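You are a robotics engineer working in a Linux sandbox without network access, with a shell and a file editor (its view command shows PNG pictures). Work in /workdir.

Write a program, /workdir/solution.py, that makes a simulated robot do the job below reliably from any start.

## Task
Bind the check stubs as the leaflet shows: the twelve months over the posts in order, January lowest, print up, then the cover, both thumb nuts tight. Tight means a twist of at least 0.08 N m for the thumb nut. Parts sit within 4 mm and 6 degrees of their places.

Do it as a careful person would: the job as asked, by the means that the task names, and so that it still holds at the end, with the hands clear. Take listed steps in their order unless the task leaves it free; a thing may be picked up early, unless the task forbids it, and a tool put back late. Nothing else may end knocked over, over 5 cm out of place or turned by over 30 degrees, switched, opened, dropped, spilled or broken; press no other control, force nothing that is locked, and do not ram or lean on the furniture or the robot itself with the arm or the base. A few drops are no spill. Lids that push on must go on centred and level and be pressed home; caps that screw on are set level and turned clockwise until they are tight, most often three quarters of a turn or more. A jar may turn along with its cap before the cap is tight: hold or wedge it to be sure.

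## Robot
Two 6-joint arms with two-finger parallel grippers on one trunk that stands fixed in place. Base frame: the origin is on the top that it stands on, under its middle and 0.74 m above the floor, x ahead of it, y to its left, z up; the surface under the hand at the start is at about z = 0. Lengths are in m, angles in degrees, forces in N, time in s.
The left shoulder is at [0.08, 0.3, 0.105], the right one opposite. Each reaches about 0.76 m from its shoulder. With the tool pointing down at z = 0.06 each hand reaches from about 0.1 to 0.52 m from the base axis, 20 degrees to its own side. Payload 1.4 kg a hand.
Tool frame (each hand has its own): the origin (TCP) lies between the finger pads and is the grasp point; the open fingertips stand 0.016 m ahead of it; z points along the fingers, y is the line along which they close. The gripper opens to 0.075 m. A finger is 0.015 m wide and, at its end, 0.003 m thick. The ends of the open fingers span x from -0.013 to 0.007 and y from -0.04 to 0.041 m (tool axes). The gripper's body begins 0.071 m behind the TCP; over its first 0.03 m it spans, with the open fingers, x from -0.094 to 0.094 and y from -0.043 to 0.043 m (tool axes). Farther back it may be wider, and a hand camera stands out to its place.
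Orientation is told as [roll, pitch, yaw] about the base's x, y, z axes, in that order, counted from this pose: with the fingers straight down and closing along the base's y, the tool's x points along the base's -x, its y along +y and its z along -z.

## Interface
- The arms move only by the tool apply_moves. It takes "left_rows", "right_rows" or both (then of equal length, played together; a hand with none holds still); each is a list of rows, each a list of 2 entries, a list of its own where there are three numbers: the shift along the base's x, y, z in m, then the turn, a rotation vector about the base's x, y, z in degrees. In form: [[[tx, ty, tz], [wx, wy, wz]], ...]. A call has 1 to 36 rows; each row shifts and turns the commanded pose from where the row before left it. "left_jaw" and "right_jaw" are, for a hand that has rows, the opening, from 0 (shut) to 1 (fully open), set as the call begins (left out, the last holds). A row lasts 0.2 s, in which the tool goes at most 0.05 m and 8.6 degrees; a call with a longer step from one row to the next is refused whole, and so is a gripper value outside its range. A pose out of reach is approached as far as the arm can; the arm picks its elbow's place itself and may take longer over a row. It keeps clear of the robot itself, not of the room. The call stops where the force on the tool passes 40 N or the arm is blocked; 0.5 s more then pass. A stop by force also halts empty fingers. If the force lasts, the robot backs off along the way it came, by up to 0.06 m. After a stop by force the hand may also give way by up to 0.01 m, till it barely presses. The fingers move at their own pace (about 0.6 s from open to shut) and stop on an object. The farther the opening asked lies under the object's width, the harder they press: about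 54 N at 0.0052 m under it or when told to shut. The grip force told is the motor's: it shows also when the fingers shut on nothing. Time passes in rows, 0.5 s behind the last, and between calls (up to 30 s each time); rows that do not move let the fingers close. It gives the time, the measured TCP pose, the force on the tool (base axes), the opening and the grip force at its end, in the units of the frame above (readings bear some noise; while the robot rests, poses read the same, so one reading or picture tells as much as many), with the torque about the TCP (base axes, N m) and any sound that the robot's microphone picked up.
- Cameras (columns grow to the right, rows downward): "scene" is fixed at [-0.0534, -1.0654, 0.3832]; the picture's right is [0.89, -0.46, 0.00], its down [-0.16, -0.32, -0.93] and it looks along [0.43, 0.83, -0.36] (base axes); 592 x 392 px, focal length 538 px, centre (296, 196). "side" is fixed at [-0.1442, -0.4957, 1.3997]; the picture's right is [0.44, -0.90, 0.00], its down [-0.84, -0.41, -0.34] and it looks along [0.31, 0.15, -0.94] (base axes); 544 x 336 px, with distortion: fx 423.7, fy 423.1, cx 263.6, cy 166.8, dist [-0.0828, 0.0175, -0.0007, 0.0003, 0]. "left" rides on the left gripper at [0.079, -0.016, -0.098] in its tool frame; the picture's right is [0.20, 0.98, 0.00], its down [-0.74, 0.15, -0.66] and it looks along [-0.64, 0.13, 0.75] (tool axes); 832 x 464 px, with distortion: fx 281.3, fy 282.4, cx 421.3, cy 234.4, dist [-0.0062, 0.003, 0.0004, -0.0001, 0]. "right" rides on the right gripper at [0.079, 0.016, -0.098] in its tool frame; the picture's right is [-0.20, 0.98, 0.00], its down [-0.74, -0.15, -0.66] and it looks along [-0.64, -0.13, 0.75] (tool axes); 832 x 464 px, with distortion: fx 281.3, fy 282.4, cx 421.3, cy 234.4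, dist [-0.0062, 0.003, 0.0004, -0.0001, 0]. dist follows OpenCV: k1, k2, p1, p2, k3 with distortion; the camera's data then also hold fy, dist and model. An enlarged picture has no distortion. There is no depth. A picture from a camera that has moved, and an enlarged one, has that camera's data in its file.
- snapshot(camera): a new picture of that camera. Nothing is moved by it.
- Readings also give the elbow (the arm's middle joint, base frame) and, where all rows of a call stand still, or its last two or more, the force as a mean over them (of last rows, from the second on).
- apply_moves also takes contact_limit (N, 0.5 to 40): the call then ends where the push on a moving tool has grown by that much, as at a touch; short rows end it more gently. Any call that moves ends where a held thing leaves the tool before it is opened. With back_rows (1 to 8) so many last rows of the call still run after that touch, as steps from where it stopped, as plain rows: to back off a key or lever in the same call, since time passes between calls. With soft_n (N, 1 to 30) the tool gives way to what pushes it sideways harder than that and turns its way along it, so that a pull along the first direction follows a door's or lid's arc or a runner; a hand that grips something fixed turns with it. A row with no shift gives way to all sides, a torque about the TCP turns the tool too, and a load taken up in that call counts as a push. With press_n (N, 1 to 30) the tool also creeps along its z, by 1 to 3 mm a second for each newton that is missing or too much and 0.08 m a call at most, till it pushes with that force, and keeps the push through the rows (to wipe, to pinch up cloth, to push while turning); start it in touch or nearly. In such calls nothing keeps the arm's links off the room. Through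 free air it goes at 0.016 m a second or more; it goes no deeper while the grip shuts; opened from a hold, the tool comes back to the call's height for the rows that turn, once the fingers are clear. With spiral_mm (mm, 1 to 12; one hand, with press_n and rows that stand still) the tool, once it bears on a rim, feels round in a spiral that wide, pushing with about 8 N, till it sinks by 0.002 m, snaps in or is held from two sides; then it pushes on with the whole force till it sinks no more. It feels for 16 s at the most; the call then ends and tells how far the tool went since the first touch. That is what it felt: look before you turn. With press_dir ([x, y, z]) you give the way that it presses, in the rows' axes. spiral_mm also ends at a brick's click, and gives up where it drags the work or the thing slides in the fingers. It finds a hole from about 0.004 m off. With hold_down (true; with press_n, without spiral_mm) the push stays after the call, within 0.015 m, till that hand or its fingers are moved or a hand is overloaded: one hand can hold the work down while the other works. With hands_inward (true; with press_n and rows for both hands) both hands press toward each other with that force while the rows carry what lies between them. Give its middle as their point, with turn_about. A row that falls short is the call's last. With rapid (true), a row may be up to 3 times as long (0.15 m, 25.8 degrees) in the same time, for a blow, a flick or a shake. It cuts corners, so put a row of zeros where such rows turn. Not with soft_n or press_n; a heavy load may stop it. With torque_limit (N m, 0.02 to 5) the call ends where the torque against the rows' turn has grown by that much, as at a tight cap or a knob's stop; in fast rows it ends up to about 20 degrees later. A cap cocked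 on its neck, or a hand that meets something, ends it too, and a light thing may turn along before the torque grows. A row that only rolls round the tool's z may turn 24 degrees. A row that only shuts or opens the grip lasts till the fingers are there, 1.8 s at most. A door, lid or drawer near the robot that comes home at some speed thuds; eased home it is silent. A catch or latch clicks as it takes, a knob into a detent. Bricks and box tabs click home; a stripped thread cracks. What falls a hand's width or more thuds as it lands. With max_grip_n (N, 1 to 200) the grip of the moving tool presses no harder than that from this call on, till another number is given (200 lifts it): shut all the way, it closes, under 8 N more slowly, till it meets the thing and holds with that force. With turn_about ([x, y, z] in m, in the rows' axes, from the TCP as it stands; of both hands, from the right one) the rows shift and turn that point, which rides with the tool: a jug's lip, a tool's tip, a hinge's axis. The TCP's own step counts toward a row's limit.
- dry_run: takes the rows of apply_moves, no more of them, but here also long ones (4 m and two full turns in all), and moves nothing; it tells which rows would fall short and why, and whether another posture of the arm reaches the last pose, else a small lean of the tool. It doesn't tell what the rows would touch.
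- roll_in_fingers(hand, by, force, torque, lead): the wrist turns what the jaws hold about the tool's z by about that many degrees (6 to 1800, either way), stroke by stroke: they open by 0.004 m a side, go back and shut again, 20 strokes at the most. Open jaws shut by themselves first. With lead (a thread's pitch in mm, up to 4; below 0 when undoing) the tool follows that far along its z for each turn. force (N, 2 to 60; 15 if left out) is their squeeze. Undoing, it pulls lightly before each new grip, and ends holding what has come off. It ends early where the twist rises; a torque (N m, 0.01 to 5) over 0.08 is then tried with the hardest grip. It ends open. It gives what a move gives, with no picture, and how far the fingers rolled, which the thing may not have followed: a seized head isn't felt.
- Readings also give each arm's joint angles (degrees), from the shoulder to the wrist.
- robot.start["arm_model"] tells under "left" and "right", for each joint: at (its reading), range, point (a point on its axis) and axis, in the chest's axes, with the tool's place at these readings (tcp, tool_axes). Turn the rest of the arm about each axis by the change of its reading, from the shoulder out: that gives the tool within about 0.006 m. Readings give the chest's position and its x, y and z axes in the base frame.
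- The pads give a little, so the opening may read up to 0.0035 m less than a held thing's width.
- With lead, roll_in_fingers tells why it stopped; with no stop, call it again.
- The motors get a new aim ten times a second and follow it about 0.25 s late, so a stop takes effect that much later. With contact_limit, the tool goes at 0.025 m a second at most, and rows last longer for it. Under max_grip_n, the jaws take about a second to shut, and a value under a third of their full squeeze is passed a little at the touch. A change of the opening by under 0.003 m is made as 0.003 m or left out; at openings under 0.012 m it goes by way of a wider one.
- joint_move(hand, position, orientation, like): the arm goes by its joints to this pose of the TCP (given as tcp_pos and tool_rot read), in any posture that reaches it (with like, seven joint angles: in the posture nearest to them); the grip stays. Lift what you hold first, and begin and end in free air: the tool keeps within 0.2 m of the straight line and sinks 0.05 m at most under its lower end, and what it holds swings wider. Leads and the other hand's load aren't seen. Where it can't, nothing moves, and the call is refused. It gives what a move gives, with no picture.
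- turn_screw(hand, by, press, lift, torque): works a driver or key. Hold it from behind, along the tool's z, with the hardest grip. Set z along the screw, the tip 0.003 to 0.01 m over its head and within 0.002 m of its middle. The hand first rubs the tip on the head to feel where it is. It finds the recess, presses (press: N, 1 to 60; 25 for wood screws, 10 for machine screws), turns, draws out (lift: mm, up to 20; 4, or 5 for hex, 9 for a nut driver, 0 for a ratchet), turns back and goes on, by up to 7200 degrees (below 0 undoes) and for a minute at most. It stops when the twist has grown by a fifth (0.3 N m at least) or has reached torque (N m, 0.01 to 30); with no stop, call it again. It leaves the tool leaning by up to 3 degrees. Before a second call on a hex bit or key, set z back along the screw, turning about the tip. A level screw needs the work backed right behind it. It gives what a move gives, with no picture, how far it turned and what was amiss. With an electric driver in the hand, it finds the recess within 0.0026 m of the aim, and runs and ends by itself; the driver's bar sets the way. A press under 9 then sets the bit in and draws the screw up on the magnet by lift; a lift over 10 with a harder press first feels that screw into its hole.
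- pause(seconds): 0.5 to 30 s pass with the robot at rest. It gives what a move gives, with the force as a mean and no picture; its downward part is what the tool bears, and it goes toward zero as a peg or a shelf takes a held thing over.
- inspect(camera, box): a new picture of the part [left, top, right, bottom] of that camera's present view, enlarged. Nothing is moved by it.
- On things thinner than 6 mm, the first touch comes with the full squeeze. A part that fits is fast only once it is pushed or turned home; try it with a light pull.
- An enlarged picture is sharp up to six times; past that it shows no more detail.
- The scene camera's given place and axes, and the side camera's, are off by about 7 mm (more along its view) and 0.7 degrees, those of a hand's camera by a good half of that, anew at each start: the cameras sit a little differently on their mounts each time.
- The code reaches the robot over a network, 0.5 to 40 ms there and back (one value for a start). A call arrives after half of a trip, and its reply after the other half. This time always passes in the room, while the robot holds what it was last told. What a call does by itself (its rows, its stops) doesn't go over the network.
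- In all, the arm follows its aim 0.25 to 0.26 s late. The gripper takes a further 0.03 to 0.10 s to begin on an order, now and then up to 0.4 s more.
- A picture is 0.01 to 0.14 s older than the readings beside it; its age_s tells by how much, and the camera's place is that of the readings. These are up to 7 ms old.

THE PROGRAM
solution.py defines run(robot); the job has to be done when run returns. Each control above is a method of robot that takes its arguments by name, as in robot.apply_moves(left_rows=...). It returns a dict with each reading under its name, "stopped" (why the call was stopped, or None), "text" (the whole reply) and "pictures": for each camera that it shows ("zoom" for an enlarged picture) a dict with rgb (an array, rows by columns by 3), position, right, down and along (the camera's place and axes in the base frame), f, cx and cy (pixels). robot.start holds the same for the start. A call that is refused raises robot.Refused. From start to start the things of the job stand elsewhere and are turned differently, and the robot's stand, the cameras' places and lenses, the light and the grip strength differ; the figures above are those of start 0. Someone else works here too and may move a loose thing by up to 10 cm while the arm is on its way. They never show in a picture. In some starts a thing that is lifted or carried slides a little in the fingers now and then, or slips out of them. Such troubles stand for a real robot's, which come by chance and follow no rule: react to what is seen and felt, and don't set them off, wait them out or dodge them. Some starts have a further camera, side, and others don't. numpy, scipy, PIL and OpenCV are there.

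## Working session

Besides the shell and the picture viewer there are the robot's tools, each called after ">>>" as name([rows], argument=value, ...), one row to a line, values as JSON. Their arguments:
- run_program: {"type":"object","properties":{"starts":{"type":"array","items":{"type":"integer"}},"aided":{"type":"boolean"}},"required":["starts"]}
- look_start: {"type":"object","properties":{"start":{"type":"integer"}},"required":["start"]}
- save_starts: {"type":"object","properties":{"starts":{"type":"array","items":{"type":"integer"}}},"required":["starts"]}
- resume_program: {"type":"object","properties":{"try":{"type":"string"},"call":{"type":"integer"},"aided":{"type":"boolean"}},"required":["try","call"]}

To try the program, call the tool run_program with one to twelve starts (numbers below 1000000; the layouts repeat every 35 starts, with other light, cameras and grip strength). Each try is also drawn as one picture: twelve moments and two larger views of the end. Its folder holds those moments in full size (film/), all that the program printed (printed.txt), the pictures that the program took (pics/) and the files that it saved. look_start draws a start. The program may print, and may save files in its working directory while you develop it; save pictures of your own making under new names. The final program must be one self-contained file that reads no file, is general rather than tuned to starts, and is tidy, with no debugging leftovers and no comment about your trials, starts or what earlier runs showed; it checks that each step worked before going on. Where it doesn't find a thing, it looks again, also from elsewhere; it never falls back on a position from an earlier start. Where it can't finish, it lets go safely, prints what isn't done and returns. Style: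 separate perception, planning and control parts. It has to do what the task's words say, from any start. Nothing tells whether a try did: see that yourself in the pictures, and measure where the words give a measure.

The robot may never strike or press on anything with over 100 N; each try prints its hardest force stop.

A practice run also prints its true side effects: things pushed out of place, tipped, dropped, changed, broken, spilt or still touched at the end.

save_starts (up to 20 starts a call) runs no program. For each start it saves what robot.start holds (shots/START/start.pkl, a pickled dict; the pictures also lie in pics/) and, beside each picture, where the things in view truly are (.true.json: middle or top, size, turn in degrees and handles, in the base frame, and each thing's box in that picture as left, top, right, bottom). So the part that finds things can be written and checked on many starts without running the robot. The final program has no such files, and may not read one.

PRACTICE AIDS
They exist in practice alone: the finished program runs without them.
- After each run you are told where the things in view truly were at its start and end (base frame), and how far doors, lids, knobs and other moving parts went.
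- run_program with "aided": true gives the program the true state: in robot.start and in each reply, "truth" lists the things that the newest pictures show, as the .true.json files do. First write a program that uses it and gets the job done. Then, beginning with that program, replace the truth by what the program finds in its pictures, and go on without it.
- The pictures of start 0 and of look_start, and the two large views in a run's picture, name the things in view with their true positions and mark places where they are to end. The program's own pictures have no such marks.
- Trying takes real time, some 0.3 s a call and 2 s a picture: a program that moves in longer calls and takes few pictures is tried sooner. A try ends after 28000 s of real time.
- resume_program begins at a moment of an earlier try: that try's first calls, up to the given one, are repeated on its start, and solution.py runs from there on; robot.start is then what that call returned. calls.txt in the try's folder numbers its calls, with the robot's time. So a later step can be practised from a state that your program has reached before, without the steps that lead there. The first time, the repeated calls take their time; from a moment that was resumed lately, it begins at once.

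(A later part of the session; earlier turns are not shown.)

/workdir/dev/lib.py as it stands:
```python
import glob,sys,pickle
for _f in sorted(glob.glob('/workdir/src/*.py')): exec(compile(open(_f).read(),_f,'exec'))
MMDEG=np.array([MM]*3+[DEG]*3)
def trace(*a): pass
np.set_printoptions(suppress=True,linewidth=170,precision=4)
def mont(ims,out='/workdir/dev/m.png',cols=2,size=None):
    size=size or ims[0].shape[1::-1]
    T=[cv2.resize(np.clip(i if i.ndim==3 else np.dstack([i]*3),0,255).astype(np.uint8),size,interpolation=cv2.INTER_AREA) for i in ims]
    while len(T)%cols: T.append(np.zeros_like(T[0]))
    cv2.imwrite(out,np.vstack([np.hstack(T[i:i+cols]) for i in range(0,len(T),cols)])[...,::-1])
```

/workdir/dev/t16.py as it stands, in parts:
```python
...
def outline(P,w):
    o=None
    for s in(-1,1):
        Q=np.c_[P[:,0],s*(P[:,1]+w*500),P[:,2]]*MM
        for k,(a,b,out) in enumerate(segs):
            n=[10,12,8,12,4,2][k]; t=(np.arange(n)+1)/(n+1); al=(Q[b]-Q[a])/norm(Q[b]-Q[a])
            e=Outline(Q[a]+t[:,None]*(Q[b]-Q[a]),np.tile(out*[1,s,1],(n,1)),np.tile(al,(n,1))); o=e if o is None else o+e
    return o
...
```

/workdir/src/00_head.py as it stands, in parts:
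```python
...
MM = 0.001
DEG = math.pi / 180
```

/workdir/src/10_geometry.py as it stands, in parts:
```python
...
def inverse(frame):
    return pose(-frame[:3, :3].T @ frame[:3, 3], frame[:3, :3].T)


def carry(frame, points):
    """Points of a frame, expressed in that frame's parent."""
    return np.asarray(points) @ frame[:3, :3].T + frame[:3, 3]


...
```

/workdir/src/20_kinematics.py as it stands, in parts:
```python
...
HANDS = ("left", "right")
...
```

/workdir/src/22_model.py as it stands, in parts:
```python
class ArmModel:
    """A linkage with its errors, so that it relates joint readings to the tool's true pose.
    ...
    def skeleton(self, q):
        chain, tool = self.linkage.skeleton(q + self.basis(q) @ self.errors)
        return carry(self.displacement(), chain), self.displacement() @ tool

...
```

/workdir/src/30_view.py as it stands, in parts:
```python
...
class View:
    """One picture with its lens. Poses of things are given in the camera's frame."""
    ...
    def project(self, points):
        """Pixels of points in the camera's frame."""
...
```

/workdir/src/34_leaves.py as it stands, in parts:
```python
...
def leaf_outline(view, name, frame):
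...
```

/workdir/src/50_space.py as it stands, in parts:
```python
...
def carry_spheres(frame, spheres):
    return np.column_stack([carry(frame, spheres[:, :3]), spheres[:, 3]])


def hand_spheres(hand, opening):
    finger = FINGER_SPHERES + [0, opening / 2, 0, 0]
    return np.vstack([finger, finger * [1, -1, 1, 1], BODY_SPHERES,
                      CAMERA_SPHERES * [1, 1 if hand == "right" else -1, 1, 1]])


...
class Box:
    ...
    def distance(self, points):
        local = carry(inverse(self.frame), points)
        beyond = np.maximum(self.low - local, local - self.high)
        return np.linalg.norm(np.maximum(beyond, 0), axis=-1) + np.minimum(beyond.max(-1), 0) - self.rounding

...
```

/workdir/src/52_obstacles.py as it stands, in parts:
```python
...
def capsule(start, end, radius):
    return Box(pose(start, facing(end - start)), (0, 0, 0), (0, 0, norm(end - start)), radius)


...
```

```bash
cd /workdir; cat src/50_space.py src/52_obstacles.py src/54_viewpoints.py src/56_leaf_plans.py
```

```text
# ================================================================ planning

# Spheres (x, y, z, radius) that cover the hand, in the tool's frame; a finger's y counts from its gripping face.
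FINGER_SPHERES = np.array([(x, out, z, radius) for z, out, radius, row in (
    (14.8, 1.4, 1.5, (-4.5, 0, 4.3)), (10, 1.9, 2.0, (-9, -3, 3.8)), (4, 2.4, 2.6, (-14, -6, 3.2)),
    (-4, 3.2, 3.5, (-20, -10, 2.5)), (-14, 4.4, 4.8, (-28, -13, 1.5)), (-26, 7, 8, (-38, -20, -2)),
    (-42, 11, 13, (-52, -28, -6)), (-60, 14, 16, (-80, -48, -10))) for x in row]) * MM
BODY_SPHERES = np.array([(x, y, -77, 23) for x in (-14, -36, -58, -80) for y in (-28, -9, 9, 28)]
                        + [(-44, 0, z, 40) for z in (-110, -140, -170)]) * MM
CAMERA_SPHERES = np.array([(86, 17, -106, 25), (55, 12, -112, 16), (27, 7, -119, 16), (0, 3, -124, 16)]) * MM
LEAF_SPHERES = np.array([(x, y, -5, 8) for x in np.linspace(-48, 48, 9) for y in np.linspace(-21, 21, 4)]) * MM
NUT_SPHERES = np.array([(0, 0, -6.5, 11.5)]) * MM
# Spheres along the links: how far along the chain from the shoulder, and the radius.
LINK_SPHERES = np.array([(along, 40 * MM) for along in np.arange(0.4, 1.9, 0.2)]
                        + [(along, 45 * MM) for along in (2.0, 2.5, 3.0)])


def carry_spheres(frame, spheres):
    return np.column_stack([carry(frame, spheres[:, :3]), spheres[:, 3]])


def hand_spheres(hand, opening):
    finger = FINGER_SPHERES + [0, opening / 2, 0, 0]
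    return np.vstack([finger, finger * [1, -1, 1, 1], BODY_SPHERES,
                      CAMERA_SPHERES * [1, 1 if hand == "right" else -1, 1, 1]])


def arm_spheres(model, q, carried):
    """Centres (for each posture) and radii of the links' spheres and of those that the tool carries."""
    chain, tool = model.skeleton(np.atleast_2d(q))
    shares = np.maximum(0, 1 - np.abs(LINK_SPHERES[:, :1] - np.arange(4)))
    held = carried[:, :3] @ np.swapaxes(tool[:, :3, :3], 1, 2) + tool[:, None, :3, 3]
    return np.concatenate([shares @ chain, held], 1), np.r_[LINK_SPHERES[:, 1], carried[:, 3]]


@dataclass
class Box:
    """An obstacle: a box in a frame, grown by a rounding."""
    frame: np.ndarray
    low: tuple
    high: tuple
    rounding: float = 0.0

    def distance(self, points):
        local = carry(inverse(self.frame), points)
        beyond = np.maximum(self.low - local, local - self.high)
        return np.linalg.norm(np.maximum(beyond, 0), axis=-1) + np.minimum(beyond.max(-1), 0) - self.rounding

    def bounds(self):
        corners = carry(self.frame, box_corners(self.low, self.high))
        return corners.min(0) - self.rounding, corners.max(0) + self.rounding


def clearance(boxes, centres, radii, enough=50 * MM):
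    """For each set of spheres, the least gap to the boxes, counted up to `enough`."""
    gaps = np.full(len(centres), enough)
    lows, highs = centres.min(0) - radii[:, None] - enough, centres.max(0) + radii[:, None] + enough
    for box in boxes:
        near = ((lows < box.bounds[1]) & (highs > box.bounds[0])).all(-1)
        if near.any():
            gaps = np.minimum(gaps, (box.distance(centres[:, near]) - radii[near]).min(-1))
    return gaps


class Router:
    """Finds ways for one arm, with what it carries, between obstacles."""
    JOINT_MARGIN = 2 * DEG
    TRAVEL_GAP = 22 * MM
    WEIGHTS = np.array([1.0, 1.0, 0.8, 0.5, 0.45, 0.35])

    def __init__(self, model, boxes, carried):
        self.model, self.boxes, self.carried = model, boxes, carried

    def gaps(self, postures):
        return clearance(self.boxes, *arm_spheres(self.model, postures, self.carried), 1.2 * self.TRAVEL_GAP)

    def strain(self, tools, gap=0.7 * MM):
        """For an array of tool poses: 0 if at ease, more near a joint's end, endless if out of reach or in touch."""
        postures = self.model.joints(tools)
        margins = self.model.linkage.margin(postures)
        strain = np.where(margins > self.JOINT_MARGIN, np.maximum(0, 2 - margins / (4 * DEG)), np.inf)
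        reached = np.isfinite(strain)
        if reached.any():
            strain[reached] += np.where(self.gaps(postures[reached]) > gap, 0, np.inf)
        return strain

    def length(self, step):
        return np.linalg.norm(step * self.WEIGHTS, axis=-1)

    def route(self, start, goal):
        """Postures that lead from start to goal, or None. The gap may narrow towards the ends to theirs."""
        ends = np.array([start, goal])
        end_gaps = self.gaps(ends) - 2 * MM

        def free(a, b):
            postures = np.linspace(a, b, 2 + int(self.length(b - a) / (1.2 * DEG)))
            away = self.length(postures[:, None] - ends)
            needed = np.minimum((end_gaps + np.maximum(away - 2 * DEG, 0) * 1.0 * MM / DEG).min(1), self.TRAVEL_GAP)
            return all((self.gaps(postures[part]) >= needed[part]).all() for part in (np.s_[::6], np.s_[:]))

        if free(start, goal):
            return [goal]
        random = np.random.default_rng(1)
        path = self.search(start, goal, free, random)
        return None if path is None else self.shorten(path, free, random)[1:]

    def search(self, start, goal, free, random):
        """Grows a tree from either end until the two meet."""
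        low, high = self.model.linkage.limits.T + [[self.JOINT_MARGIN + 1 * DEG], [-self.JOINT_MARGIN - 1 * DEG]]
        trees = [[[start]], [[goal]]]
        for attempt in range(600):
            own, other = trees[attempt % 2], trees[1 - attempt % 2]
            spread = min(8 + 0.4 * attempt, 40) * DEG / np.sqrt(self.WEIGHTS)
            aim = np.clip(start + random.random() * (goal - start) + random.normal(size=6) * spread, low, high)
            branch = min(own, key=lambda branch: self.length(branch[-1] - aim))
            aim = branch[-1] + (aim - branch[-1]) * min(1, 25 * DEG / self.length(aim - branch[-1]))
            if self.model.linkage.margin(aim) < self.JOINT_MARGIN or not free(branch[-1], aim):
                continue
            own.append(branch + [aim])
            facing = min(other, key=lambda branch: self.length(branch[-1] - aim))
            if free(aim, facing[-1]):
                path = own[-1] + facing[::-1]
                return path if attempt % 2 == 0 else path[::-1]
        return None

    def shorten(self, path, free, random):
        for _ in range(25):
            if len(path) < 3:
                break
            first, second = np.sort(random.choice(len(path) - 1, 2, replace=False))
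            a, b = (path[k] + random.random() * (path[k + 1] - path[k]) for k in (first, second))
            if free(a, b):
                path = path[:first + 1] + [a, b] + path[second + 1:]
        kept = [path[0]]
        for here, ahead in zip(path[1:], path[2:]):
            if not free(kept[-1], ahead):
                kept.append(here)
        return kept + [path[-1]]
PARKED = (-25, -10, 75, 80, 0, 0)
PART_ROUNDING = 1.5 * MM


def capsule(start, end, radius):
    return Box(pose(start, facing(end - start)), (0, 0, 0), (0, 0, norm(end - start)), radius)


def leaning_board(foot, half_width):
    return Box(foot @ pose(turn=rotation(Y * LEAFLET_LEAN)), (0, -half_width, 0), (0.2, half_width, LEAFLET_HEIGHT), 5 * MM)


def robot_boxes(models, hand):
    """The mast, the arms' feet, and the other arm where it is parked."""
    boxes = [capsule(Z * 0, Z * 0.06, 57 * MM), capsule(Z * 0.09, np.array([-0.1, 0.0, 0.7]), 40 * MM)]
    for other, model in models.items():
        foot = pose(model.linkage.foot)
        boxes += [Box(foot, (-0.02, -0.02, 0), (0.02, 0.02, 0.105), 22 * MM), Box(foot, (-0.036, -0.102, 0), (0.036, 0.102, 0.01))]
        if other != hand:
            chain, tool = model.skeleton(posture(other, PARKED))
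            boxes += [capsule(start, end, 45 * MM) for start, end in zip(chain, chain[1:])]
            boxes.append(Box(tool, (-0.1, -0.06, -0.19), (0.11, 0.06, 0.02)))
    return boxes


def ground_boxes(scene):
    table = Box(np.eye(4), (-1, -2, -0.1), (2, 2, 0))
    return [table] if scene.mat is None else [table, Box(scene.mat, MAT_SIZE * [-0.5, -0.5, -1], MAT_SIZE * [0.5, 0.5, 0])]


def thing_boxes(scene, without=()):
    """All that stands on the table; until the file is found, all the room in which something might."""
    if FILE not in scene.things:
        return [Box(np.eye(4), (0.22, -2, 0), (2, 2, MAT_TOP + BASE_SIZE[2] + POST_HEIGHT + 15 * MM)),
                Box(np.eye(4), (-1, -2, 0), (2, 2, CLOTH_HEIGHT)), leaning_board(pose((0.44, 0, 0)), 2)]
    file, half = scene.things[FILE], COVER_SIZE * [0.5, 0.5, 0]
    boxes = [Box(frame, *bounds_of(name), PART_ROUNDING) for name, frame in scene.things.items()
             if name not in (*without, *scene.stack)]
    boxes += [Box(file, post, post + Z * (POST_HEIGHT - POST_RADIUS), POST_RADIUS + PART_ROUNDING) for post in HOLES]
    boxes += [Box(file, -half, half + Z * stack_height(scene.stack)), leaning_board(scene.leaflet, LEAFLET_WIDTH / 2 + 10 * MM)]
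    for frame, size in scene.cloths:
        for inset, height in ((8 * MM, 0.4 * CLOTH_HEIGHT), (35 * MM, CLOTH_HEIGHT)):
            boxes.append(Box(frame, np.r_[inset - size / 2, 0], np.r_[size / 2 - inset, height]))
    return boxes


def router_for(scene, hand, opening, without=()):
    """A router for an arm, with what it holds; the other arm is taken to be parked."""
    models, carried = scene.belief.models, hand_spheres(hand, opening)
    if scene.held and scene.held.name not in without:
        spheres = NUT_SPHERES if scene.held.name in NUTS else LEAF_SPHERES
        carried = np.vstack([carried, carry_spheres(models[hand].mount @ scene.held.frame, spheres)])
    return Router(models[hand], robot_boxes(models, hand) + ground_boxes(scene) + thing_boxes(scene, without), carried)
class Viewpoints:
    """Postures from which a hand's camera looks down on the table."""
    AREA = np.stack(np.meshgrid(np.arange(0.04, 0.53, 0.04), np.arange(-0.66, 0.67, 0.04), [0.015]), -1).reshape(-1, 3)

    def __init__(self, model, picture):
        self.model, self.lens = model, View(picture)
        hide_gripper(self.lens, inverse(model.mount), FULL_OPENING)
        self.room = cv2.distanceTransform(np.pad(1 - self.lens.hidden, 1), cv2.DIST_L2, 3)[1:-1, 1:-1]
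        low, high = np.radians([[-100, -40, 30, 0, -55, -110], [100, 60, 140, 84, 55, 110]])
        postures = np.random.default_rng(0).uniform(low, high, (12000, 6))
        cameras = model.forward(postures) @ model.mount
        self.postures = postures[(cameras[:, 2, 2] < -0.35) & (cameras[:, 2, 3] > 0.12) & (cameras[:, 0, 3] > 0.0)]

    def quality(self, postures, points, radius):
        """How well each posture shows a thing of that radius at each point, from 0 to 1."""
        cameras = self.model.forward(postures) @ self.model.mount
        rays = points - cameras[:, None, :3, 3]
        local, distance = rays @ cameras[:, :3, :3], np.linalg.norm(rays, axis=-1)
        pixels = np.clip(self.lens.project(local), 0, [self.lens.width - 1, self.lens.height - 1]).astype(int)
        whole = self.room[pixels[..., 1], pixels[..., 0]] * local[..., 2] > radius * self.lens.focal[0]
        steep = -rays[..., 2] / distance
        return whole * np.clip(5 * steep - 2.8, 0, 1) * np.clip((READING_RANGE - distance) / 0.12, 0, 1)

    def clear(self, router):
        return self.postures[router.gaps(self.postures) > router.TRAVEL_GAP]

    def sweep(self, router, count, radius=55 * MM):
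        """Postures that together show the work area; each shows most of what the earlier ones left out."""
        postures = self.clear(router)[:1500]
        quality, wanted = self.quality(postures, self.AREA, radius), np.ones(len(self.AREA))
        for _ in range(count):
            best = (quality @ wanted).argmax()
            wanted *= 1 - 0.85 * quality[best]
            quality[best] = 0
            yield postures[best]

    def close_to(self, router, point, radius, tried=()):
        """A posture that shows a point from nearby, away from the camera places tried, and how well it does."""
        postures = self.clear(router)
        places = (self.model.forward(postures) @ self.model.mount)[:, :3, 3]
        worth = self.quality(postures, point[None], radius)[:, 0] / np.maximum(np.linalg.norm(places - point, axis=1), 0.2)
        for place in tried:
            worth *= np.minimum(np.linalg.norm(places - place, axis=1) / 0.12, 1)
        return postures[worth.argmax()], worth.max()
APPROACH = 45 * MM
HOVER, ENTRY = 8 * MM, 9 * MM


@dataclass
class Grip:
    """How a hand is to take a part: the tool's pose in the part's frame, and the opening to come with."""
    hand: str
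    tool: np.ndarray
    opening: float


@dataclass
class Move:
    """A grip, and the place to set the part down at; without a place it goes to the file."""
    cost: float = math.inf
    grip: Grip = None
    spot: np.ndarray = None


def grip_pose(turn, depth, along=0.0):
    """The tool's pose with that turn, the fingertips `depth` below the part's top and `along` its x."""
    lowest = (FINGER_TIP * [1, 0, 1] @ turn[2]).min()
    return pose(X * along - turn[:, 2] * [1, 1, 0] * 12 * MM - Z * (depth + lowest), turn)


@functools.cache
def leaf_grips(name):
    """Tool poses across a leaf's width, and how much each is disliked. A lean towards the camera shows a post best."""
    tools, dislikes = [], []
    for about, lean, along, spare in itertools.product((0, 180), range(-35, 31, 5), range(-42, 43, 14), (2, 4)):
        turn = rotation(Z * about * DEG) @ rotation(Y * lean * DEG) @ TOOL_DOWN
        tools.append(grip_pose(turn, size_of(name)[2] - spare * MM, along * MM))
        dislikes.append(abs(lean + 20) / 40 + (along / 30) ** 2 + (spare - 2) / 2)
    return np.array(tools), np.array(dislikes)


class LeafPlanner:
    """Chooses how to take a leaf so that it can be put over the posts, at once or after setting it down."""
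    LEANS = np.array([np.eye(4)] + [pose(turn=rotation(axis * 4 * DEG)) for axis in (X, -X, Y, -Y)])
    SIDE_ROOMS = (6.5 * MM, 3.5 * MM)
    DETOUR = 3.0

    def __init__(self, scene):
        self.scene = scene
        self.failed = []

    def over_posts(self, name, height):
        """A leaf's pose with its underside that high over the posts' tips."""
        return self.scene.things[FILE] @ raised(POST_HEIGHT + size_of(name)[2] + height)

    def picking(self, hand, name, frames, tools):
        """For a leaf at each of the frames and each tool pose: the cost of taking it so, and the opening."""
        tools = frames[:, None] @ tools
        costs, openings = np.full(tools.shape[:2], np.inf), np.zeros(tools.shape[:2])
        for rank, room in enumerate(self.SIDE_ROOMS):
            opening, wanted = size_of(name)[1] + 2 * room, np.isinf(costs)
            router = router_for(self.scene, hand, opening, [name])
            costs[wanted], openings[wanted] = router.strain(tools[wanted]) + 0.7 * rank, opening
            wanted &= np.isfinite(costs)
            costs[wanted] += router.strain(raised(APPROACH) @ tools[wanted], 3 * MM) / 2
        return costs, openings

    def threading(self, hand, name, tools):
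        """For each tool pose in the leaf's frame: the cost, the leaf's lean, and the lowest height that it can go to."""
        router = router_for(self.scene, hand, size_of(name)[1] + 2 * self.SIDE_ROOMS[0], [name])
        entry = sum(router.strain(self.over_posts(name, height) @ self.LEANS[:, None] @ tools) / 2
                    for height in (HOVER, -ENTRY)) + 1.5 * (np.arange(len(self.LEANS)) > 0)[:, None]
        costs, leans, lowest = entry.min(0), self.LEANS[entry.argmin(0)], np.full(len(tools), -ENTRY)
        seat = stack_height(self.scene.stack) - POST_HEIGHT + 2 * MM
        going = np.isfinite(costs)
        for height in np.linspace(-ENTRY, seat, math.ceil(abs(seat + ENTRY) / (6 * MM)) + 1)[1:]:
            going[going] = np.isfinite(router.strain(self.over_posts(name, height) @ tools[going], 2 * MM))
            lowest[going] = height
        lowest = np.maximum(lowest, seat)
        return costs + np.maximum(lowest - seat - 55 * MM, 0) / (20 * MM), leans, lowest

    def dislikes(self, hand, name):
        """How much each grip is disliked; those like one that has failed on this leaf, more."""
        tools, dislikes = leaf_grips(name)
        for failed_name, grip in self.failed:
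            if (failed_name, grip.hand) == (name, hand):
                dislikes = dislikes + 1.5 * np.exp(-np.linalg.norm(tools - grip.tool, axis=(1, 2)) / 0.4)
        return dislikes

    def at_turn_of(self, name):
        """A planner for the time when all the leaves before this one are on the posts."""
        later = copy.copy(self)
        later.scene = copy.copy(self.scene)
        later.scene.stack = list(LEAVES[:LEAVES.index(name)])
        return later

    def direct(self, name):
        """The best way to take a leaf straight onto the posts."""
        tools, best = leaf_grips(name)[0], Move()
        for hand in HANDS:
            (costs,), (openings,) = self.picking(hand, name, self.scene.things[name][None], tools)
            costs += self.threading(hand, name, tools)[0] + self.dislikes(hand, name)
            if costs.min() < best.cost:
                best = Move(costs.min(), Grip(hand, tools[costs.argmin()], openings[costs.argmin()]))
        return best

    def detour(self, name):
        """The best way to take a leaf now to a place from which it can go onto the posts when its turn comes."""
        tools, best = leaf_grips(name)[0], Move()
        spots = free_spots(self.scene, name)
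        onward = self.at_turn_of(name).onward(name, spots)
        for hand in HANDS:
            (costs,), (openings,) = self.picking(hand, name, self.scene.things[name][None], tools)
            costs += self.dislikes(hand, name)
            chosen = varied_best(costs, tools)
            totals = self.picking(hand, name, spots, tools[chosen])[0] + costs[chosen] + onward[:, None] + self.DETOUR
            if totals.min(initial=np.inf) < best.cost:
                spot, index = np.unravel_index(totals.argmin(), totals.shape)
                best = Move(totals.min(), Grip(hand, tools[chosen[index]], openings[chosen[index]]), spots[spot])
        return best

    def onward(self, name, spots):
        """The cost of getting a leaf from each of these places onto the posts."""
        tools, onward = leaf_grips(name)[0], np.full(len(spots), 50.0)
        for hand in HANDS:
            costs = self.threading(hand, name, tools)[0] + self.dislikes(hand, name)
            chosen = varied_best(costs, tools)
            totals = self.picking(hand, name, spots, tools[chosen])[0] + costs[chosen]
            onward = np.minimum(onward, totals.min(1, initial=np.inf))
        return onward + np.linalg.norm(spots[:, :2, 3] - self.scene.things[FILE][:2, 3], axis=1)

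    def plan(self, name):
        direct = self.direct(name)
        return direct if direct.cost < self.DETOUR + 1 else min(direct, self.detour(name), key=lambda move: move.cost)

    def ease(self, name):
        """The least cost at which a leaf can be taken up at all."""
        tools, dislikes = leaf_grips(name)
        return min((self.picking(hand, name, self.scene.things[name][None], tools)[0] + dislikes).min() for hand in HANDS)

    def precaution(self, name):
        """A move that takes a leaf away while it can be, if the growing stack would wall it in; else None."""
        later = self.at_turn_of(name).ease(name)
        if later > self.DETOUR and self.ease(name) < later - 0.5:
            move = self.detour(name)
            return move if move.cost < 50 else None
        return None


def varied_best(costs, tools, count=6):
    """Indices of a few cheap tool poses that differ from each other."""
    costs, chosen = costs.copy(), []
    while len(chosen) < count and np.isfinite(costs.min()):
        chosen.append(costs.argmin())
        costs[np.linalg.norm(tools - tools[chosen[-1]], axis=(1, 2)) < 0.3] = np.inf
    return np.array(chosen, int)


def free_spots(scene, name, count=400):
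    """Level poses for a part, on the mat or before it, with room around."""
    reach = MAT_SIZE[:2] / 2 - 30 * MM
    drawn = np.random.default_rng(2).uniform([-reach[0] - 0.12, -reach[1], -math.pi], [*reach, math.pi], (4000, 3))
    spots = np.array([scene.mat @ flat_pose(x, y, size_of(name)[2], yaw) for x, y, yaw in drawn])
    spheres = NUT_SPHERES if name in NUTS else LEAF_SPHERES
    centres = spheres[:, :3] @ np.swapaxes(spots[:, :3, :3], 1, 2) + spots[:, None, :3, 3]
    gaps = clearance(thing_boxes(scene, [name]) + robot_boxes(scene.belief.models, None), centres, spheres[:, 3])
    free = []
    for spot in spots[(gaps > 12 * MM) & (spots[:, 0, 3] > 0.1)]:
        ground = scene.ground_under(name, spot)
        if ground is not None and len(free) < count:
            free.append(raised(ground - MAT_TOP) @ spot)
    return np.array(free).reshape(-1, 4, 4)
```

```bash
cd /workdir; grep -n -B14 -A4 "SETBACK" runs/011_start3/trace.txt | cut -c1-220 | sed -n 1,130p
```

```text
115-#74 r apply 16  t 153 [ 307.1 -413.5  299.7] F [1.1, 1.4, -1.0] T [0.0, -0.04, -0.05] w 65.3 0.1  
116-#75 l apply 1 {'left_jaw': 0.8666666666666667, 'max_grip_n': 200} t 154 [307.8 416.  300.6] F [-0.2, 1.5, -0.3] T [0.02, -0.01, -0.03] w 64.9 0.1  
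117-#76 l apply 28  t 160 [ 194.3 -224.3   74.4] F [1.2, -3.0, 2.3] T [0.06, 0.03, -0.02] w 64.9 0  
118-#77 snapshot left
119-follow FILE False 0 0 [0. 0. 0. 0. 0. 0.] 0
120-saw AUG FEB JUL SEP
121-#78 l apply 4 {'contact_limit': 14.0} t 163 [ 199.  -226.8   42.5] F [0.7, -0.1, 0.5] T [0.01, 0.01, -0.01] w 64.9 0  
122-#79 snapshot left
123-follow FILE False 0 0 [0. 0. 0. 0. 0. 0.] 0
124-saw AUG FEB JUL SEP
125-#80 l apply 2  t 164 [ 197.4 -224.2   30.4] F [0.9, -2.3, -0.1] T [-0.01, 0.01, 0.02] w 64.9 0.1  
126-#81 l apply 2  t 165 [ 198.2 -224.9   37.7] F [-0.6, 0.2, -1.4] T [0.01, 0.02, 0.01] w 64.9 0.1  
127-#82 l apply 2 {'contact_limit': 14.0} t 166 [ 196.7 -227.8   32.8] F [0.3, -2.6, 1.7] T [0.05, 0.03, -0.01] w 64.9 0.1  
128-#83 l apply 5  t 167 [ 198.1 -226.3   71.5] F [0.3, -0.8, -0.3] T [-0.05, 0.01, -0.01] w 64.9 0  
129:SETBACK the fingers did not get down beside FEBRUARY
130-CHECKPOINT call 83 stack 1 real 161 s
131-MOVE FEBRUARY 2.22 left [ 0.5   0.   -0.87] [-34.     0.     9.61] 0.065 False
132-#84 l apply 1 {'left_jaw': 0.8666666666666667, 'max_grip_n': 200} t 168 [ 198.1 -226.3   71.5] F [0.1, 0.5, -0.3] T [-0.02, -0.01, 0.03] w 64.9 0.2  
133-#85 l apply 3  t 169 [ 205.3 -213.4   75. ] F [2.8, -6.4, 1.5] T [0.03, 0.06, 0.04] w 64.9 0.2  
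--
230-on posts 0 0.878 129 [ 0.06 -0.21 -0.25  0.14  0.53  0.02] MARCH
231-CHECKPOINT call 141 stack 3 real 234 s
232-MOVE APRIL 0.125 left [ 0.42  0.   -0.91] [-5.07  0.    9.86] 0.065 False
233-#142 r apply 18  t 236 [ 308.7 -413.9  298.9] F [-0.1, -0.2, 0.8] T [-0.04, -0.02, 0.03] w 65.1 0.1  
234-#143 l apply 1 {'left_jaw': 0.8666666666666667, 'max_grip_n': 200} t 237 [306.4 414.  299.8] F [0.5, -0.2, 0.5] T [0.01, 0.01, 0.0] w 65.3 0.1  
235-#144 l apply 18  t 241 [301.9  60.5  69. ] F [0.4, 0.1, 0.7] T [0.02, 0.04, -0.02] w 65.3 0  
236-#145 snapshot left
237-follow FILE True 0.832 164 [ 3.3   0.2  -0.53  0.12  0.08 -0.15] 16.5
238-saw APR AUG COV FIL JUN MAR OCT
239-#146 l apply 4 {'contact_limit': 14.0} t 243 [299.7  57.2  35.8] F [0.0, 0.5, 1.5] T [0.0, 0.01, -0.04] w 65.3 0  
240-#147 snapshot left
241-follow FILE True 0.941 111 [ 0.43 -0.08 -0.12 -0.1   0.16  0.22] 2.61
242-saw AUG COV FIL JUN MAR OCT
243-#148 l apply 4  t 245 [299.1  57.6  66.2] F [0.6, 0.7, -0.6] T [-0.01, -0.02, 0.01] w 65.3 0  
244:SETBACK APRIL is not where it was
245-CHECKPOINT call 148 stack 3 real 245 s
246-#149 l apply 22  t 251 [346.9  16.6 203.2] F [1.7, -1.8, 2.3] T [0.1, 0.02, 0.02] w 65.3 0.1  
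247-#150 snapshot left
248-follow FILE True 1 31 [-0.34 -0.1   0.01  0.01  0.01 -0.04] 0.998
--
303-on posts 0 0.893 134 [ 0.27 -0.64  0.05 -0.16  0.35 -0.02] APRIL
304-CHECKPOINT call 181 stack 4 real 288 s
305-MOVE MAY 3.12 right [ 0.34  0.   -0.94] [-4.1   0.    9.98] 0.065 [0.32 0.01 0.02]
306-#182 r apply 1 {'right_jaw': 0.8666666666666667, 'max_grip_n': 200} t 288 [268.3 -95.1 185.7] F [-0.9, -0.4, -1.4] T [0.03, 0.01, -0.03] w 65.1 0.1  
307-#183 r apply 11  t 291 [144.9 196.2  79.8] F [1.0, -1.0, 0.6] T [-0.03, 0.02, 0.05] w 65.1 0  
308-#184 snapshot right
309-follow FILE False 0 0 [0. 0. 0. 0. 0. 0.] 0
310-saw DEC MAY NOV
311-#185 r apply 4 {'contact_limit': 14.0} t 293 [143.  196.   44.1] F [0.0, 1.0, 0.3] T [0.0, -0.01, -0.01] w 65.1 0.1  
312-#186 snapshot right
313-follow FILE False 0 0 [0. 0. 0. 0. 0. 0.] 0
314-saw DEC MAY
315-#187 r apply 3 {'contact_limit': 14.0} t 295 [142.1 196.1  39.5] F [0.7, -0.5, 0.5] T [0.01, -0.01, 0.0] w 65.1 0.1  ["right hand out of reach, approached as far as the arm can: row 2 (row 2: the arm would meet the r
316-#188 r apply 5  t 296 [142.1 195.8  79.5] F [-0.4, -2.7, -0.4] T [0.04, -0.02, -0.02] w 65.1 0.1  
317:SETBACK the fingers did not get down beside MAY
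318-CHECKPOINT call 188 stack 4 real 296 s
319-MOVE MAY 3.78 left [ 0.09 -0.   -1.  ] [-1.05  0.    8.55] 0.065 [0.32 0.05 0.02]
320-#189 r apply 23  t 302 [ 307.6 -414.9  299.5] F [1.5, -0.8, 2.7] T [0.01, 0.02, 0.0] w 65.1 0.1  
321-#190 l apply 1 {'left_jaw': 0.8666666666666667, 'max_grip_n': 200} t 303 [306.  414.8 300.8] F [-0.3, 0.0, 0.4] T [0.0, -0.01, 0.03] w 65.3 0  
322-#191 l apply 17  t 307 [154.  198.9  70.5] F [2.1, -1.5, 2.0] T [0.0, 0.05, 0.0] w 65.3 0.1  
323-#192 snapshot left
324-follow FILE False 0 0 [0. 0. 0. 0. 0. 0.] 0
325-saw DEC JUN MAY NOV OCT
326-#193 l apply 4 {'contact_limit': 14.0} t 309 [153.4 198.9  48.2] F [3.4, -7.4, 9.8] T [1.68, 0.9, 0.19] w 65.3 0.1  
327-#194 snapshot left
328-follow FILE False 0 0 [0. 0. 0. 0. 0. 0.] 0
329-saw DEC JUN MAY NOV OCT
330-#195 l apply 2  t 310 [153.2 199.1  47.2] F [6.0, -11.5, 14.0] T [2.47, 1.37, 0.19] w 65.3 0  ["left hand out of reach, approached as far as the arm can: row 2 (row 2: the arm would meet the robot's body; short by 0.
331-#196 l apply 2  t 311 [153.2 199.1  47.2] F [7.1, -11.2, 13.9] T [2.5, 1.39, 0.16] w 65.3 0  ["left hand out of reach, approached as far as the arm can: row 1 (row 1: the arm would meet the robot's body; short by 0.0
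332-#197 l apply 3 {'contact_limit': 14.0} t 312 [153.2 199.1  47.2] F [5.5, -11.7, 14.1] T [2.52, 1.43, 0.17] w 65.3 0  ["left hand out of reach, approached as far as the arm can: row 1 (row 1: the arm would meet the ro
333-#198 l apply 3  t 313 [151.9 200.7  56.1] F [1.1, -0.5, -1.6] T [-0.03, 0.0, 0.0] w 65.3 0.1  
334:SETBACK the fingers did not get down beside MAY
335-CHECKPOINT call 198 stack 4 real 309 s
336-MOVE MAY 4.09 right [ 0.57  0.   -0.82] [-6.88  0.    9.22] 0.065 [0.32 0.01 0.02]
337-#199 l apply 17  t 318 [307.1 414.5 301.5] F [-1.2, -0.4, -0.6] T [0.05, 0.0, -0.01] w 65.3 0.2  
338-#200 r apply 1 {'right_jaw': 0.8666666666666667, 'max_grip_n': 200} t 318 [ 307.1 -414.7  299.2] F [0.1, 0.5, 0.3] T [-0.01, -0.05, 0.02] w 65.1 0.1  
--
539-#317 snapshot right
540-follow FILE False 0 0 [0. 0. 0. 0. 0. 0.] 0
541-saw AUG COV SEP
542-#318 r apply 4 {'contact_limit': 14.0} t 479 [ 400.  -382.5   39.5] F [0.2, 0.5, -0.4] T [0.03, 0.01, -0.05] w 65.3 0.1  
543-#319 snapshot right
544-follow FILE False 0 0 [0. 0. 0. 0. 0. 0.] 0
545-saw AUG COV
546-#320 r apply 1  t 479 [ 400.2 -382.    38.9] F [-0.6, 0.3, -0.1] T [0.0, 0.02, 0.02] w 65.3 0  
547-#321 r apply 3 {'contact_limit': 14.0} t 481 [ 402.6 -383.    26.7] F [-0.6, -1.3, 0.1] T [-0.06, 0.05, -0.01] w 65.3 0.1  
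548-#322 r apply 1  t 481 [ 401.8 -382.1   24.9] F [1.3, -1.2, 2.2] T [0.02, 0.07, 0.01] w 65.1 0.1  
549-#323 r apply 1  t 482 [ 400.6 -381.9   24.8] F [1.4, -0.1, 1.1] T [-0.02, 0.07, -0.02] w 65.1 0.1  
550-#324 r apply 1  t 483 [ 399.2 -380.6   26.1] F [-1.9, 0.4, -0.1] T [0.0, -0.03, -0.02] w 65.3 0  
551-#325 r apply 1 {'right_jaw': 0.0, 'max_grip_n': 20.0} t 485 [ 400.  -380.8   27. ] F [0.3, -0.3, 0.9] T [0.01, -0.01, -0.03] w 51.0 16.1  
552-#326 r apply 5  t 487 [ 400.2 -381.8   73. ] F [-0.7, 1.1, -0.9] T [-0.01, -0.01, -0.01] w 23.1 0.1 STOP stopped in row 5 (right hand): the held thing left the tool; the commanded pose is now the measured one 
553:SETBACK AUGUST is not in the fingers
554-CHECKPOINT call 326 stack 7 real 550 s
555-#327 r apply 10  t 491 [ 352.8 -298.1  171.1] F [-3.0, -2.0, -1.7] T [0.06, 0.04, 0.07] w 0.0 44.1  
556-#328 snapshot right
557-follow FILE False 0 0 [0. 0. 0. 0. 0. 0.] 0
```

View /workdir/start0/pics/000_scene.png

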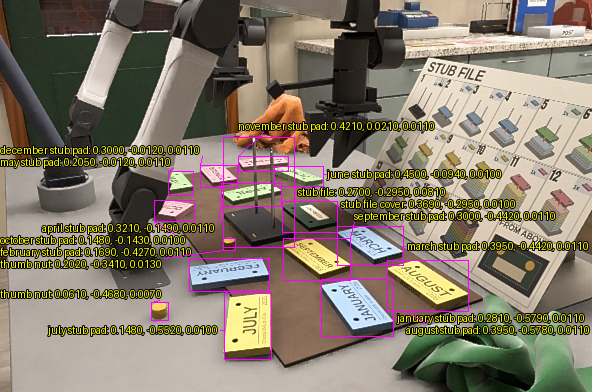

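```bash
cd /workdir; sed -n 315p runs/011_start3/trace.txt; sed -n 330,332p runs/011_start3/trace.txt; sed -n 336,352p runs/011_start3/trace.txt | cut -c1-260; ls runs/011_start3 | grep -v look_ | grep -v state_; sed -n 185,198p runs/011_start3/calls.txt | cut -c1-400; ls runs/011_start3/pics | head -5; ls runs/011_start3/film
```

```text
#187 r apply 3 {'contact_limit': 14.0} t 295 [142.1 196.1  39.5] F [0.7, -0.5, 0.5] T [0.01, -0.01, 0.0] w 65.1 0.1  ["right hand out of reach, approached as far as the arm can: row 2 (row 2: the arm would meet the robot's body; short by 0.005 m and 0.0 degrees)"]
#195 l apply 2  t 310 [153.2 199.1  47.2] F [6.0, -11.5, 14.0] T [2.47, 1.37, 0.19] w 65.3 0  ["left hand out of reach, approached as far as the arm can: row 2 (row 2: the arm would meet the robot's body; short by 0.005 m and 0.0 degrees)"]
#196 l apply 2  t 311 [153.2 199.1  47.2] F [7.1, -11.2, 13.9] T [2.5, 1.39, 0.16] w 65.3 0  ["left hand out of reach, approached as far as the arm can: row 1 (row 1: the arm would meet the robot's body; short by 0.004 m and 1.0 degrees)"]
#197 l apply 3 {'contact_limit': 14.0} t 312 [153.2 199.1  47.2] F [5.5, -11.7, 14.1] T [2.52, 1.43, 0.17] w 65.3 0  ["left hand out of reach, approached as far as the arm can: row 1 (row 1: the arm would meet the robot's body; short by 0.005 m and 0.0 degrees)"]
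MOVE MAY 4.09 right [ 0.57  0.   -0.82] [-6.88  0.    9.22] 0.065 [0.32 0.01 0.02]
#199 l apply 17  t 318 [307.1 414.5 301.5] F [-1.2, -0.4, -0.6] T [0.05, 0.0, -0.01] w 65.3 0.2  
#200 r apply 1 {'right_jaw': 0.8666666666666667, 'max_grip_n': 200} t 318 [ 307.1 -414.7  299.2] F [0.1, 0.5, 0.3] T [-0.01, -0.05, 0.02] w 65.1 0.1  
#201 r apply 24  t 324 [146.4 191.7  79.7] F [-2.5, -5.1, -0.5] T [0.04, 0.01, -0.05] w 65.1 0  
#202 snapshot right
follow FILE False 0 0 [0. 0. 0. 0. 0. 0.] 0
saw DEC MAY
#203 r apply 4 {'contact_limit': 14.0} t 326 [141.6 192.9  48.6] F [0.9, 0.2, 0.6] T [-0.01, 0.04, 0.07] w 65.1 0.1  
#204 snapshot right
follow FILE False 0 0 [0. 0. 0. 0. 0. 0.] 0
saw DEC MAY
#205 r apply 1  t 327 [142.6 191.8  45.7] F [0.9, -0.6, 0.6] T [-0.04, 0.02, -0.04] w 65.1 0.1  
#206 r apply 1  t 328 [143.6 192.1  43.5] F [0.1, 0.0, 0.8] T [-0.05, 0.02, -0.05] w 65.1 0.2  
#207 r apply 2 {'contact_limit': 14.0} t 329 [144.1 193.5  34.8] F [1.1, 3.6, 1.1] T [-0.03, 0.02, -0.04] w 65.1 0  
#208 r apply 1  t 329 [143.9 192.3  32.2] F [0.1, 0.0, 1.1] T [0.01, 0.03, 0.02] w 65.1 0.1  
#209 r apply 1 {'right_jaw': 0.0, 'max_grip_n': 20.0} t 331 [144.2 192.2  30.9] F [-2.1, -4.7, -0.1] T [0.06, -0.03, -0.04] w 51.0 17.1  
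#210 r apply 5  t 333 [144.8 189.9  71.6] F [-0.2, -0.5, -1.1] T [-0.01, 0.0, -0.02] w 51.0 17.1  
calls.txt
film
film.png
pics
printed.txt
solution.py
start.pkl
trace.txt
185 293.9 s apply_moves
186 294.0 s snapshot
187 295.0 s apply_moves
188 296.5 s apply_moves
189 302.5 s apply_moves
190 303.3 s apply_moves
191 307.2 s apply_moves
192 307.2 s snapshot
193 309.5 s apply_moves
194 309.5 s snapshot
195 310.6 s apply_moves
196 311.3 s apply_moves
197 312.1 s apply_moves
198 313.2 s apply_moves
000_left.json
000_left.png
000_right.json
000_right.png
000_scene.json
00_0s.png
01_35s.png
02_76s.png
03_107s.png
04_140s.png
05_180s.png
06_225s.png
07_279s.png
08_344s.png
09_450s.png
10_556s.png
11_675s.png
```

```bash
cd /workdir; cat > dev/rl.py <<'EOF'
exec(open('/workdir/dev/lib.py').read())
def load(run, n):
    L = pickle.load(open('/workdir/runs/%s/look_%04d.pkl' % (run, n), 'rb'))
    p = dict(L['pic']); p['rgb'] = cv2.imdecode(p['rgb'], 1); L['view'] = View(p); L['pic'] = p
    return L
def overlay(view, outline, frame, img=None, colour=(255, 0, 0), scale=1):
    img = cv2.resize(view.rgb.astype(np.uint8), None, fx=scale, fy=scale, interpolation=cv2.INTER_CUBIC) if img is None else img
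    for u, v in view.project(carry(frame, outline.points)):
        if abs(u) < 5000 and abs(v) < 5000: cv2.circle(img, (int(((u + .5) * scale - .5) * 8), int(((v + .5) * scale - .5) * 8)), 6, colour, -1, cv2.LINE_AA, 3)
    return img
EOF
cat > dev/t31.py <<'EOF'
exec(open('/workdir/dev/rl.py').read())
ims=[]
for n,name in ((145,'APRIL'),(147,'APRIL'),(186,'MAY'),(194,'MAY')):
    L=load('011_start3',n); fr=inverse(L['camera'])@L['things'][name]
    ims.append(overlay(L['view'],leaf_outline(L['view'],name,fr),fr))
    print(n, L['q']/DEG, [ (t['name'],t.get('middle')) for t in L['truth'] if name.lower() in t['name']], L['things'][name][:3,3])
mont(ims)
EOF
python3 dev/t31.py
```

```text
145 [-40.9906   7.7951 108.9757  46.6513  17.7839  43.0541] [('april stub pad', None)] [0.2938 0.0497 0.0159]
147 [-41.6404  10.0915 114.1638  39.2438  17.8551  43.306 ] [('april stub pad', None)] [0.2939 0.0497 0.0159]
186 [ 78.6804  45.1836  60.1602  54.7922 -11.0934 -21.7884] [('may stub pad', None)] [0.1456 0.1944 0.0159]
194 [-55.23   -10.3369 133.6474  64.888   -0.3141  24.2416] [('may stub pad', None)] [0.1454 0.1943 0.0159]
```

View /workdir/dev/m.png

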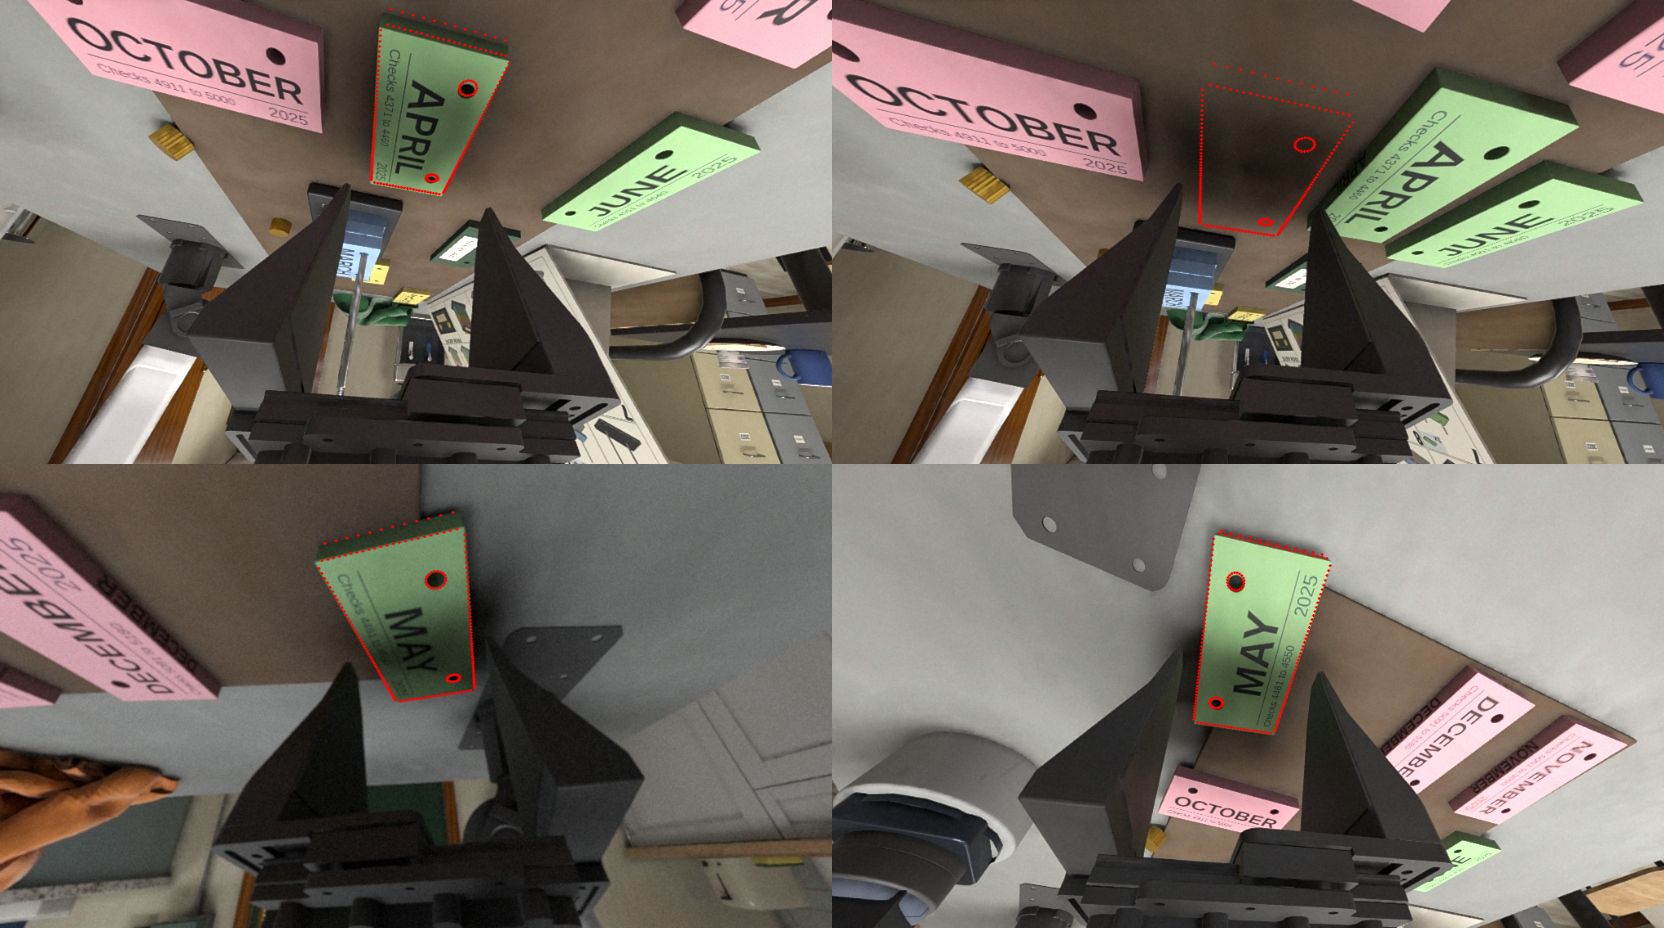

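```bash
cd /workdir; cat > dev/t32.py <<'EOF'
exec(open('/workdir/dev/rl.py').read())
start=pickle.load(open('/workdir/runs/011_start3/start.pkl','rb'))
M={h:ArmModel(start,h) for h in HANDS}
for n in (194,186):
    L=load('011_start3',n); m=M[L['hand']]
    chain,tool=m.linkage.skeleton(L['q']); true=L['camera']@inverse(L['mount'])
    print(n,L['hand'],'chain',chain/MM,'tool',tool[:3,3]/MM, 'true',true[:3,3]/MM, 'x',true[:3,0],'z',true[:3,2])
    S=carry_spheres(true,hand_spheres(L['hand'],0.065))
    for name,b in (('upper',capsule(chain[0],chain[1],0)),('foot',capsule(m.linkage.foot,chain[0]*[0,0,1]+m.linkage.foot,0)),('other foot',capsule(M['left'].linkage.foot,chain[0]*[0,0,1]+M['left'].linkage.foot,0))):
        d=b.distance(S[:,:3])-S[:,3]; i=d.argmin(); print(name,d[i]/MM,hand_spheres(L['hand'],0.065)[i]/MM,S[i]/MM)
print(M['left'].linkage.foot, M['left'].linkage.shoulder, M['left'].linkage.lengths, M['left'].linkage.crank/DEG, M['left'].linkage.hand)
EOF
python3 dev/t32.py
```

```text
194 left chain [[ 71.4062 283.5702 104.9   ]
 [ 44.3891 322.4863 364.6362]
 [179.9356 127.2425 280.2904]
 [173.9135 135.9168 206.9967]] tool [153.4 198.9  48.2] true [145.6925 192.9289  47.301 ] x [-0.238   0.9666  0.0945] z [-0.0301  0.0899 -0.9955]
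upper 29.19645305920994 [  86.  -17. -106.   25.] [111.9071 262.4552 161.0799  25.    ]
foot 60.20647782672415 [  86.  -17. -106.   25.] [111.9071 262.4552 161.0799  25.    ]
other foot 60.20647782672415 [  86.  -17. -106.   25.] [111.9071 262.4552 161.0799  25.    ]
186 right chain [[  63.9257 -280.3888  104.9   ]
 [ 100.6892  -96.7319  291.0038]
 [ 150.1774  150.4928  284.0064]
 [ 155.1117  175.1427  214.4245]] tool [143.  196.   44.1] true [147.3958 190.6981  38.766 ] x [ 0.2217 -0.9144 -0.3386] z [-0.0804  0.3289 -0.9409]
upper 230.31815975062523 [  86.   17. -106.   25.] [158.4615  73.1799 109.392   25.    ]
foot 360.9768201446858 [  86.   17. -106.   25.] [158.4615  73.1799 109.392   25.    ]
other foot 59.04057805002566 [-80.   46.5 -60.   16. ] [ 89.2933 233.15   122.3375  16.    ]
[0.06 0.3  0.  ] [0.02   0.     0.1049] [0.264  0.2522 0.0741] -13.772391825114823 [0.0441 0.0001 0.1663]
```

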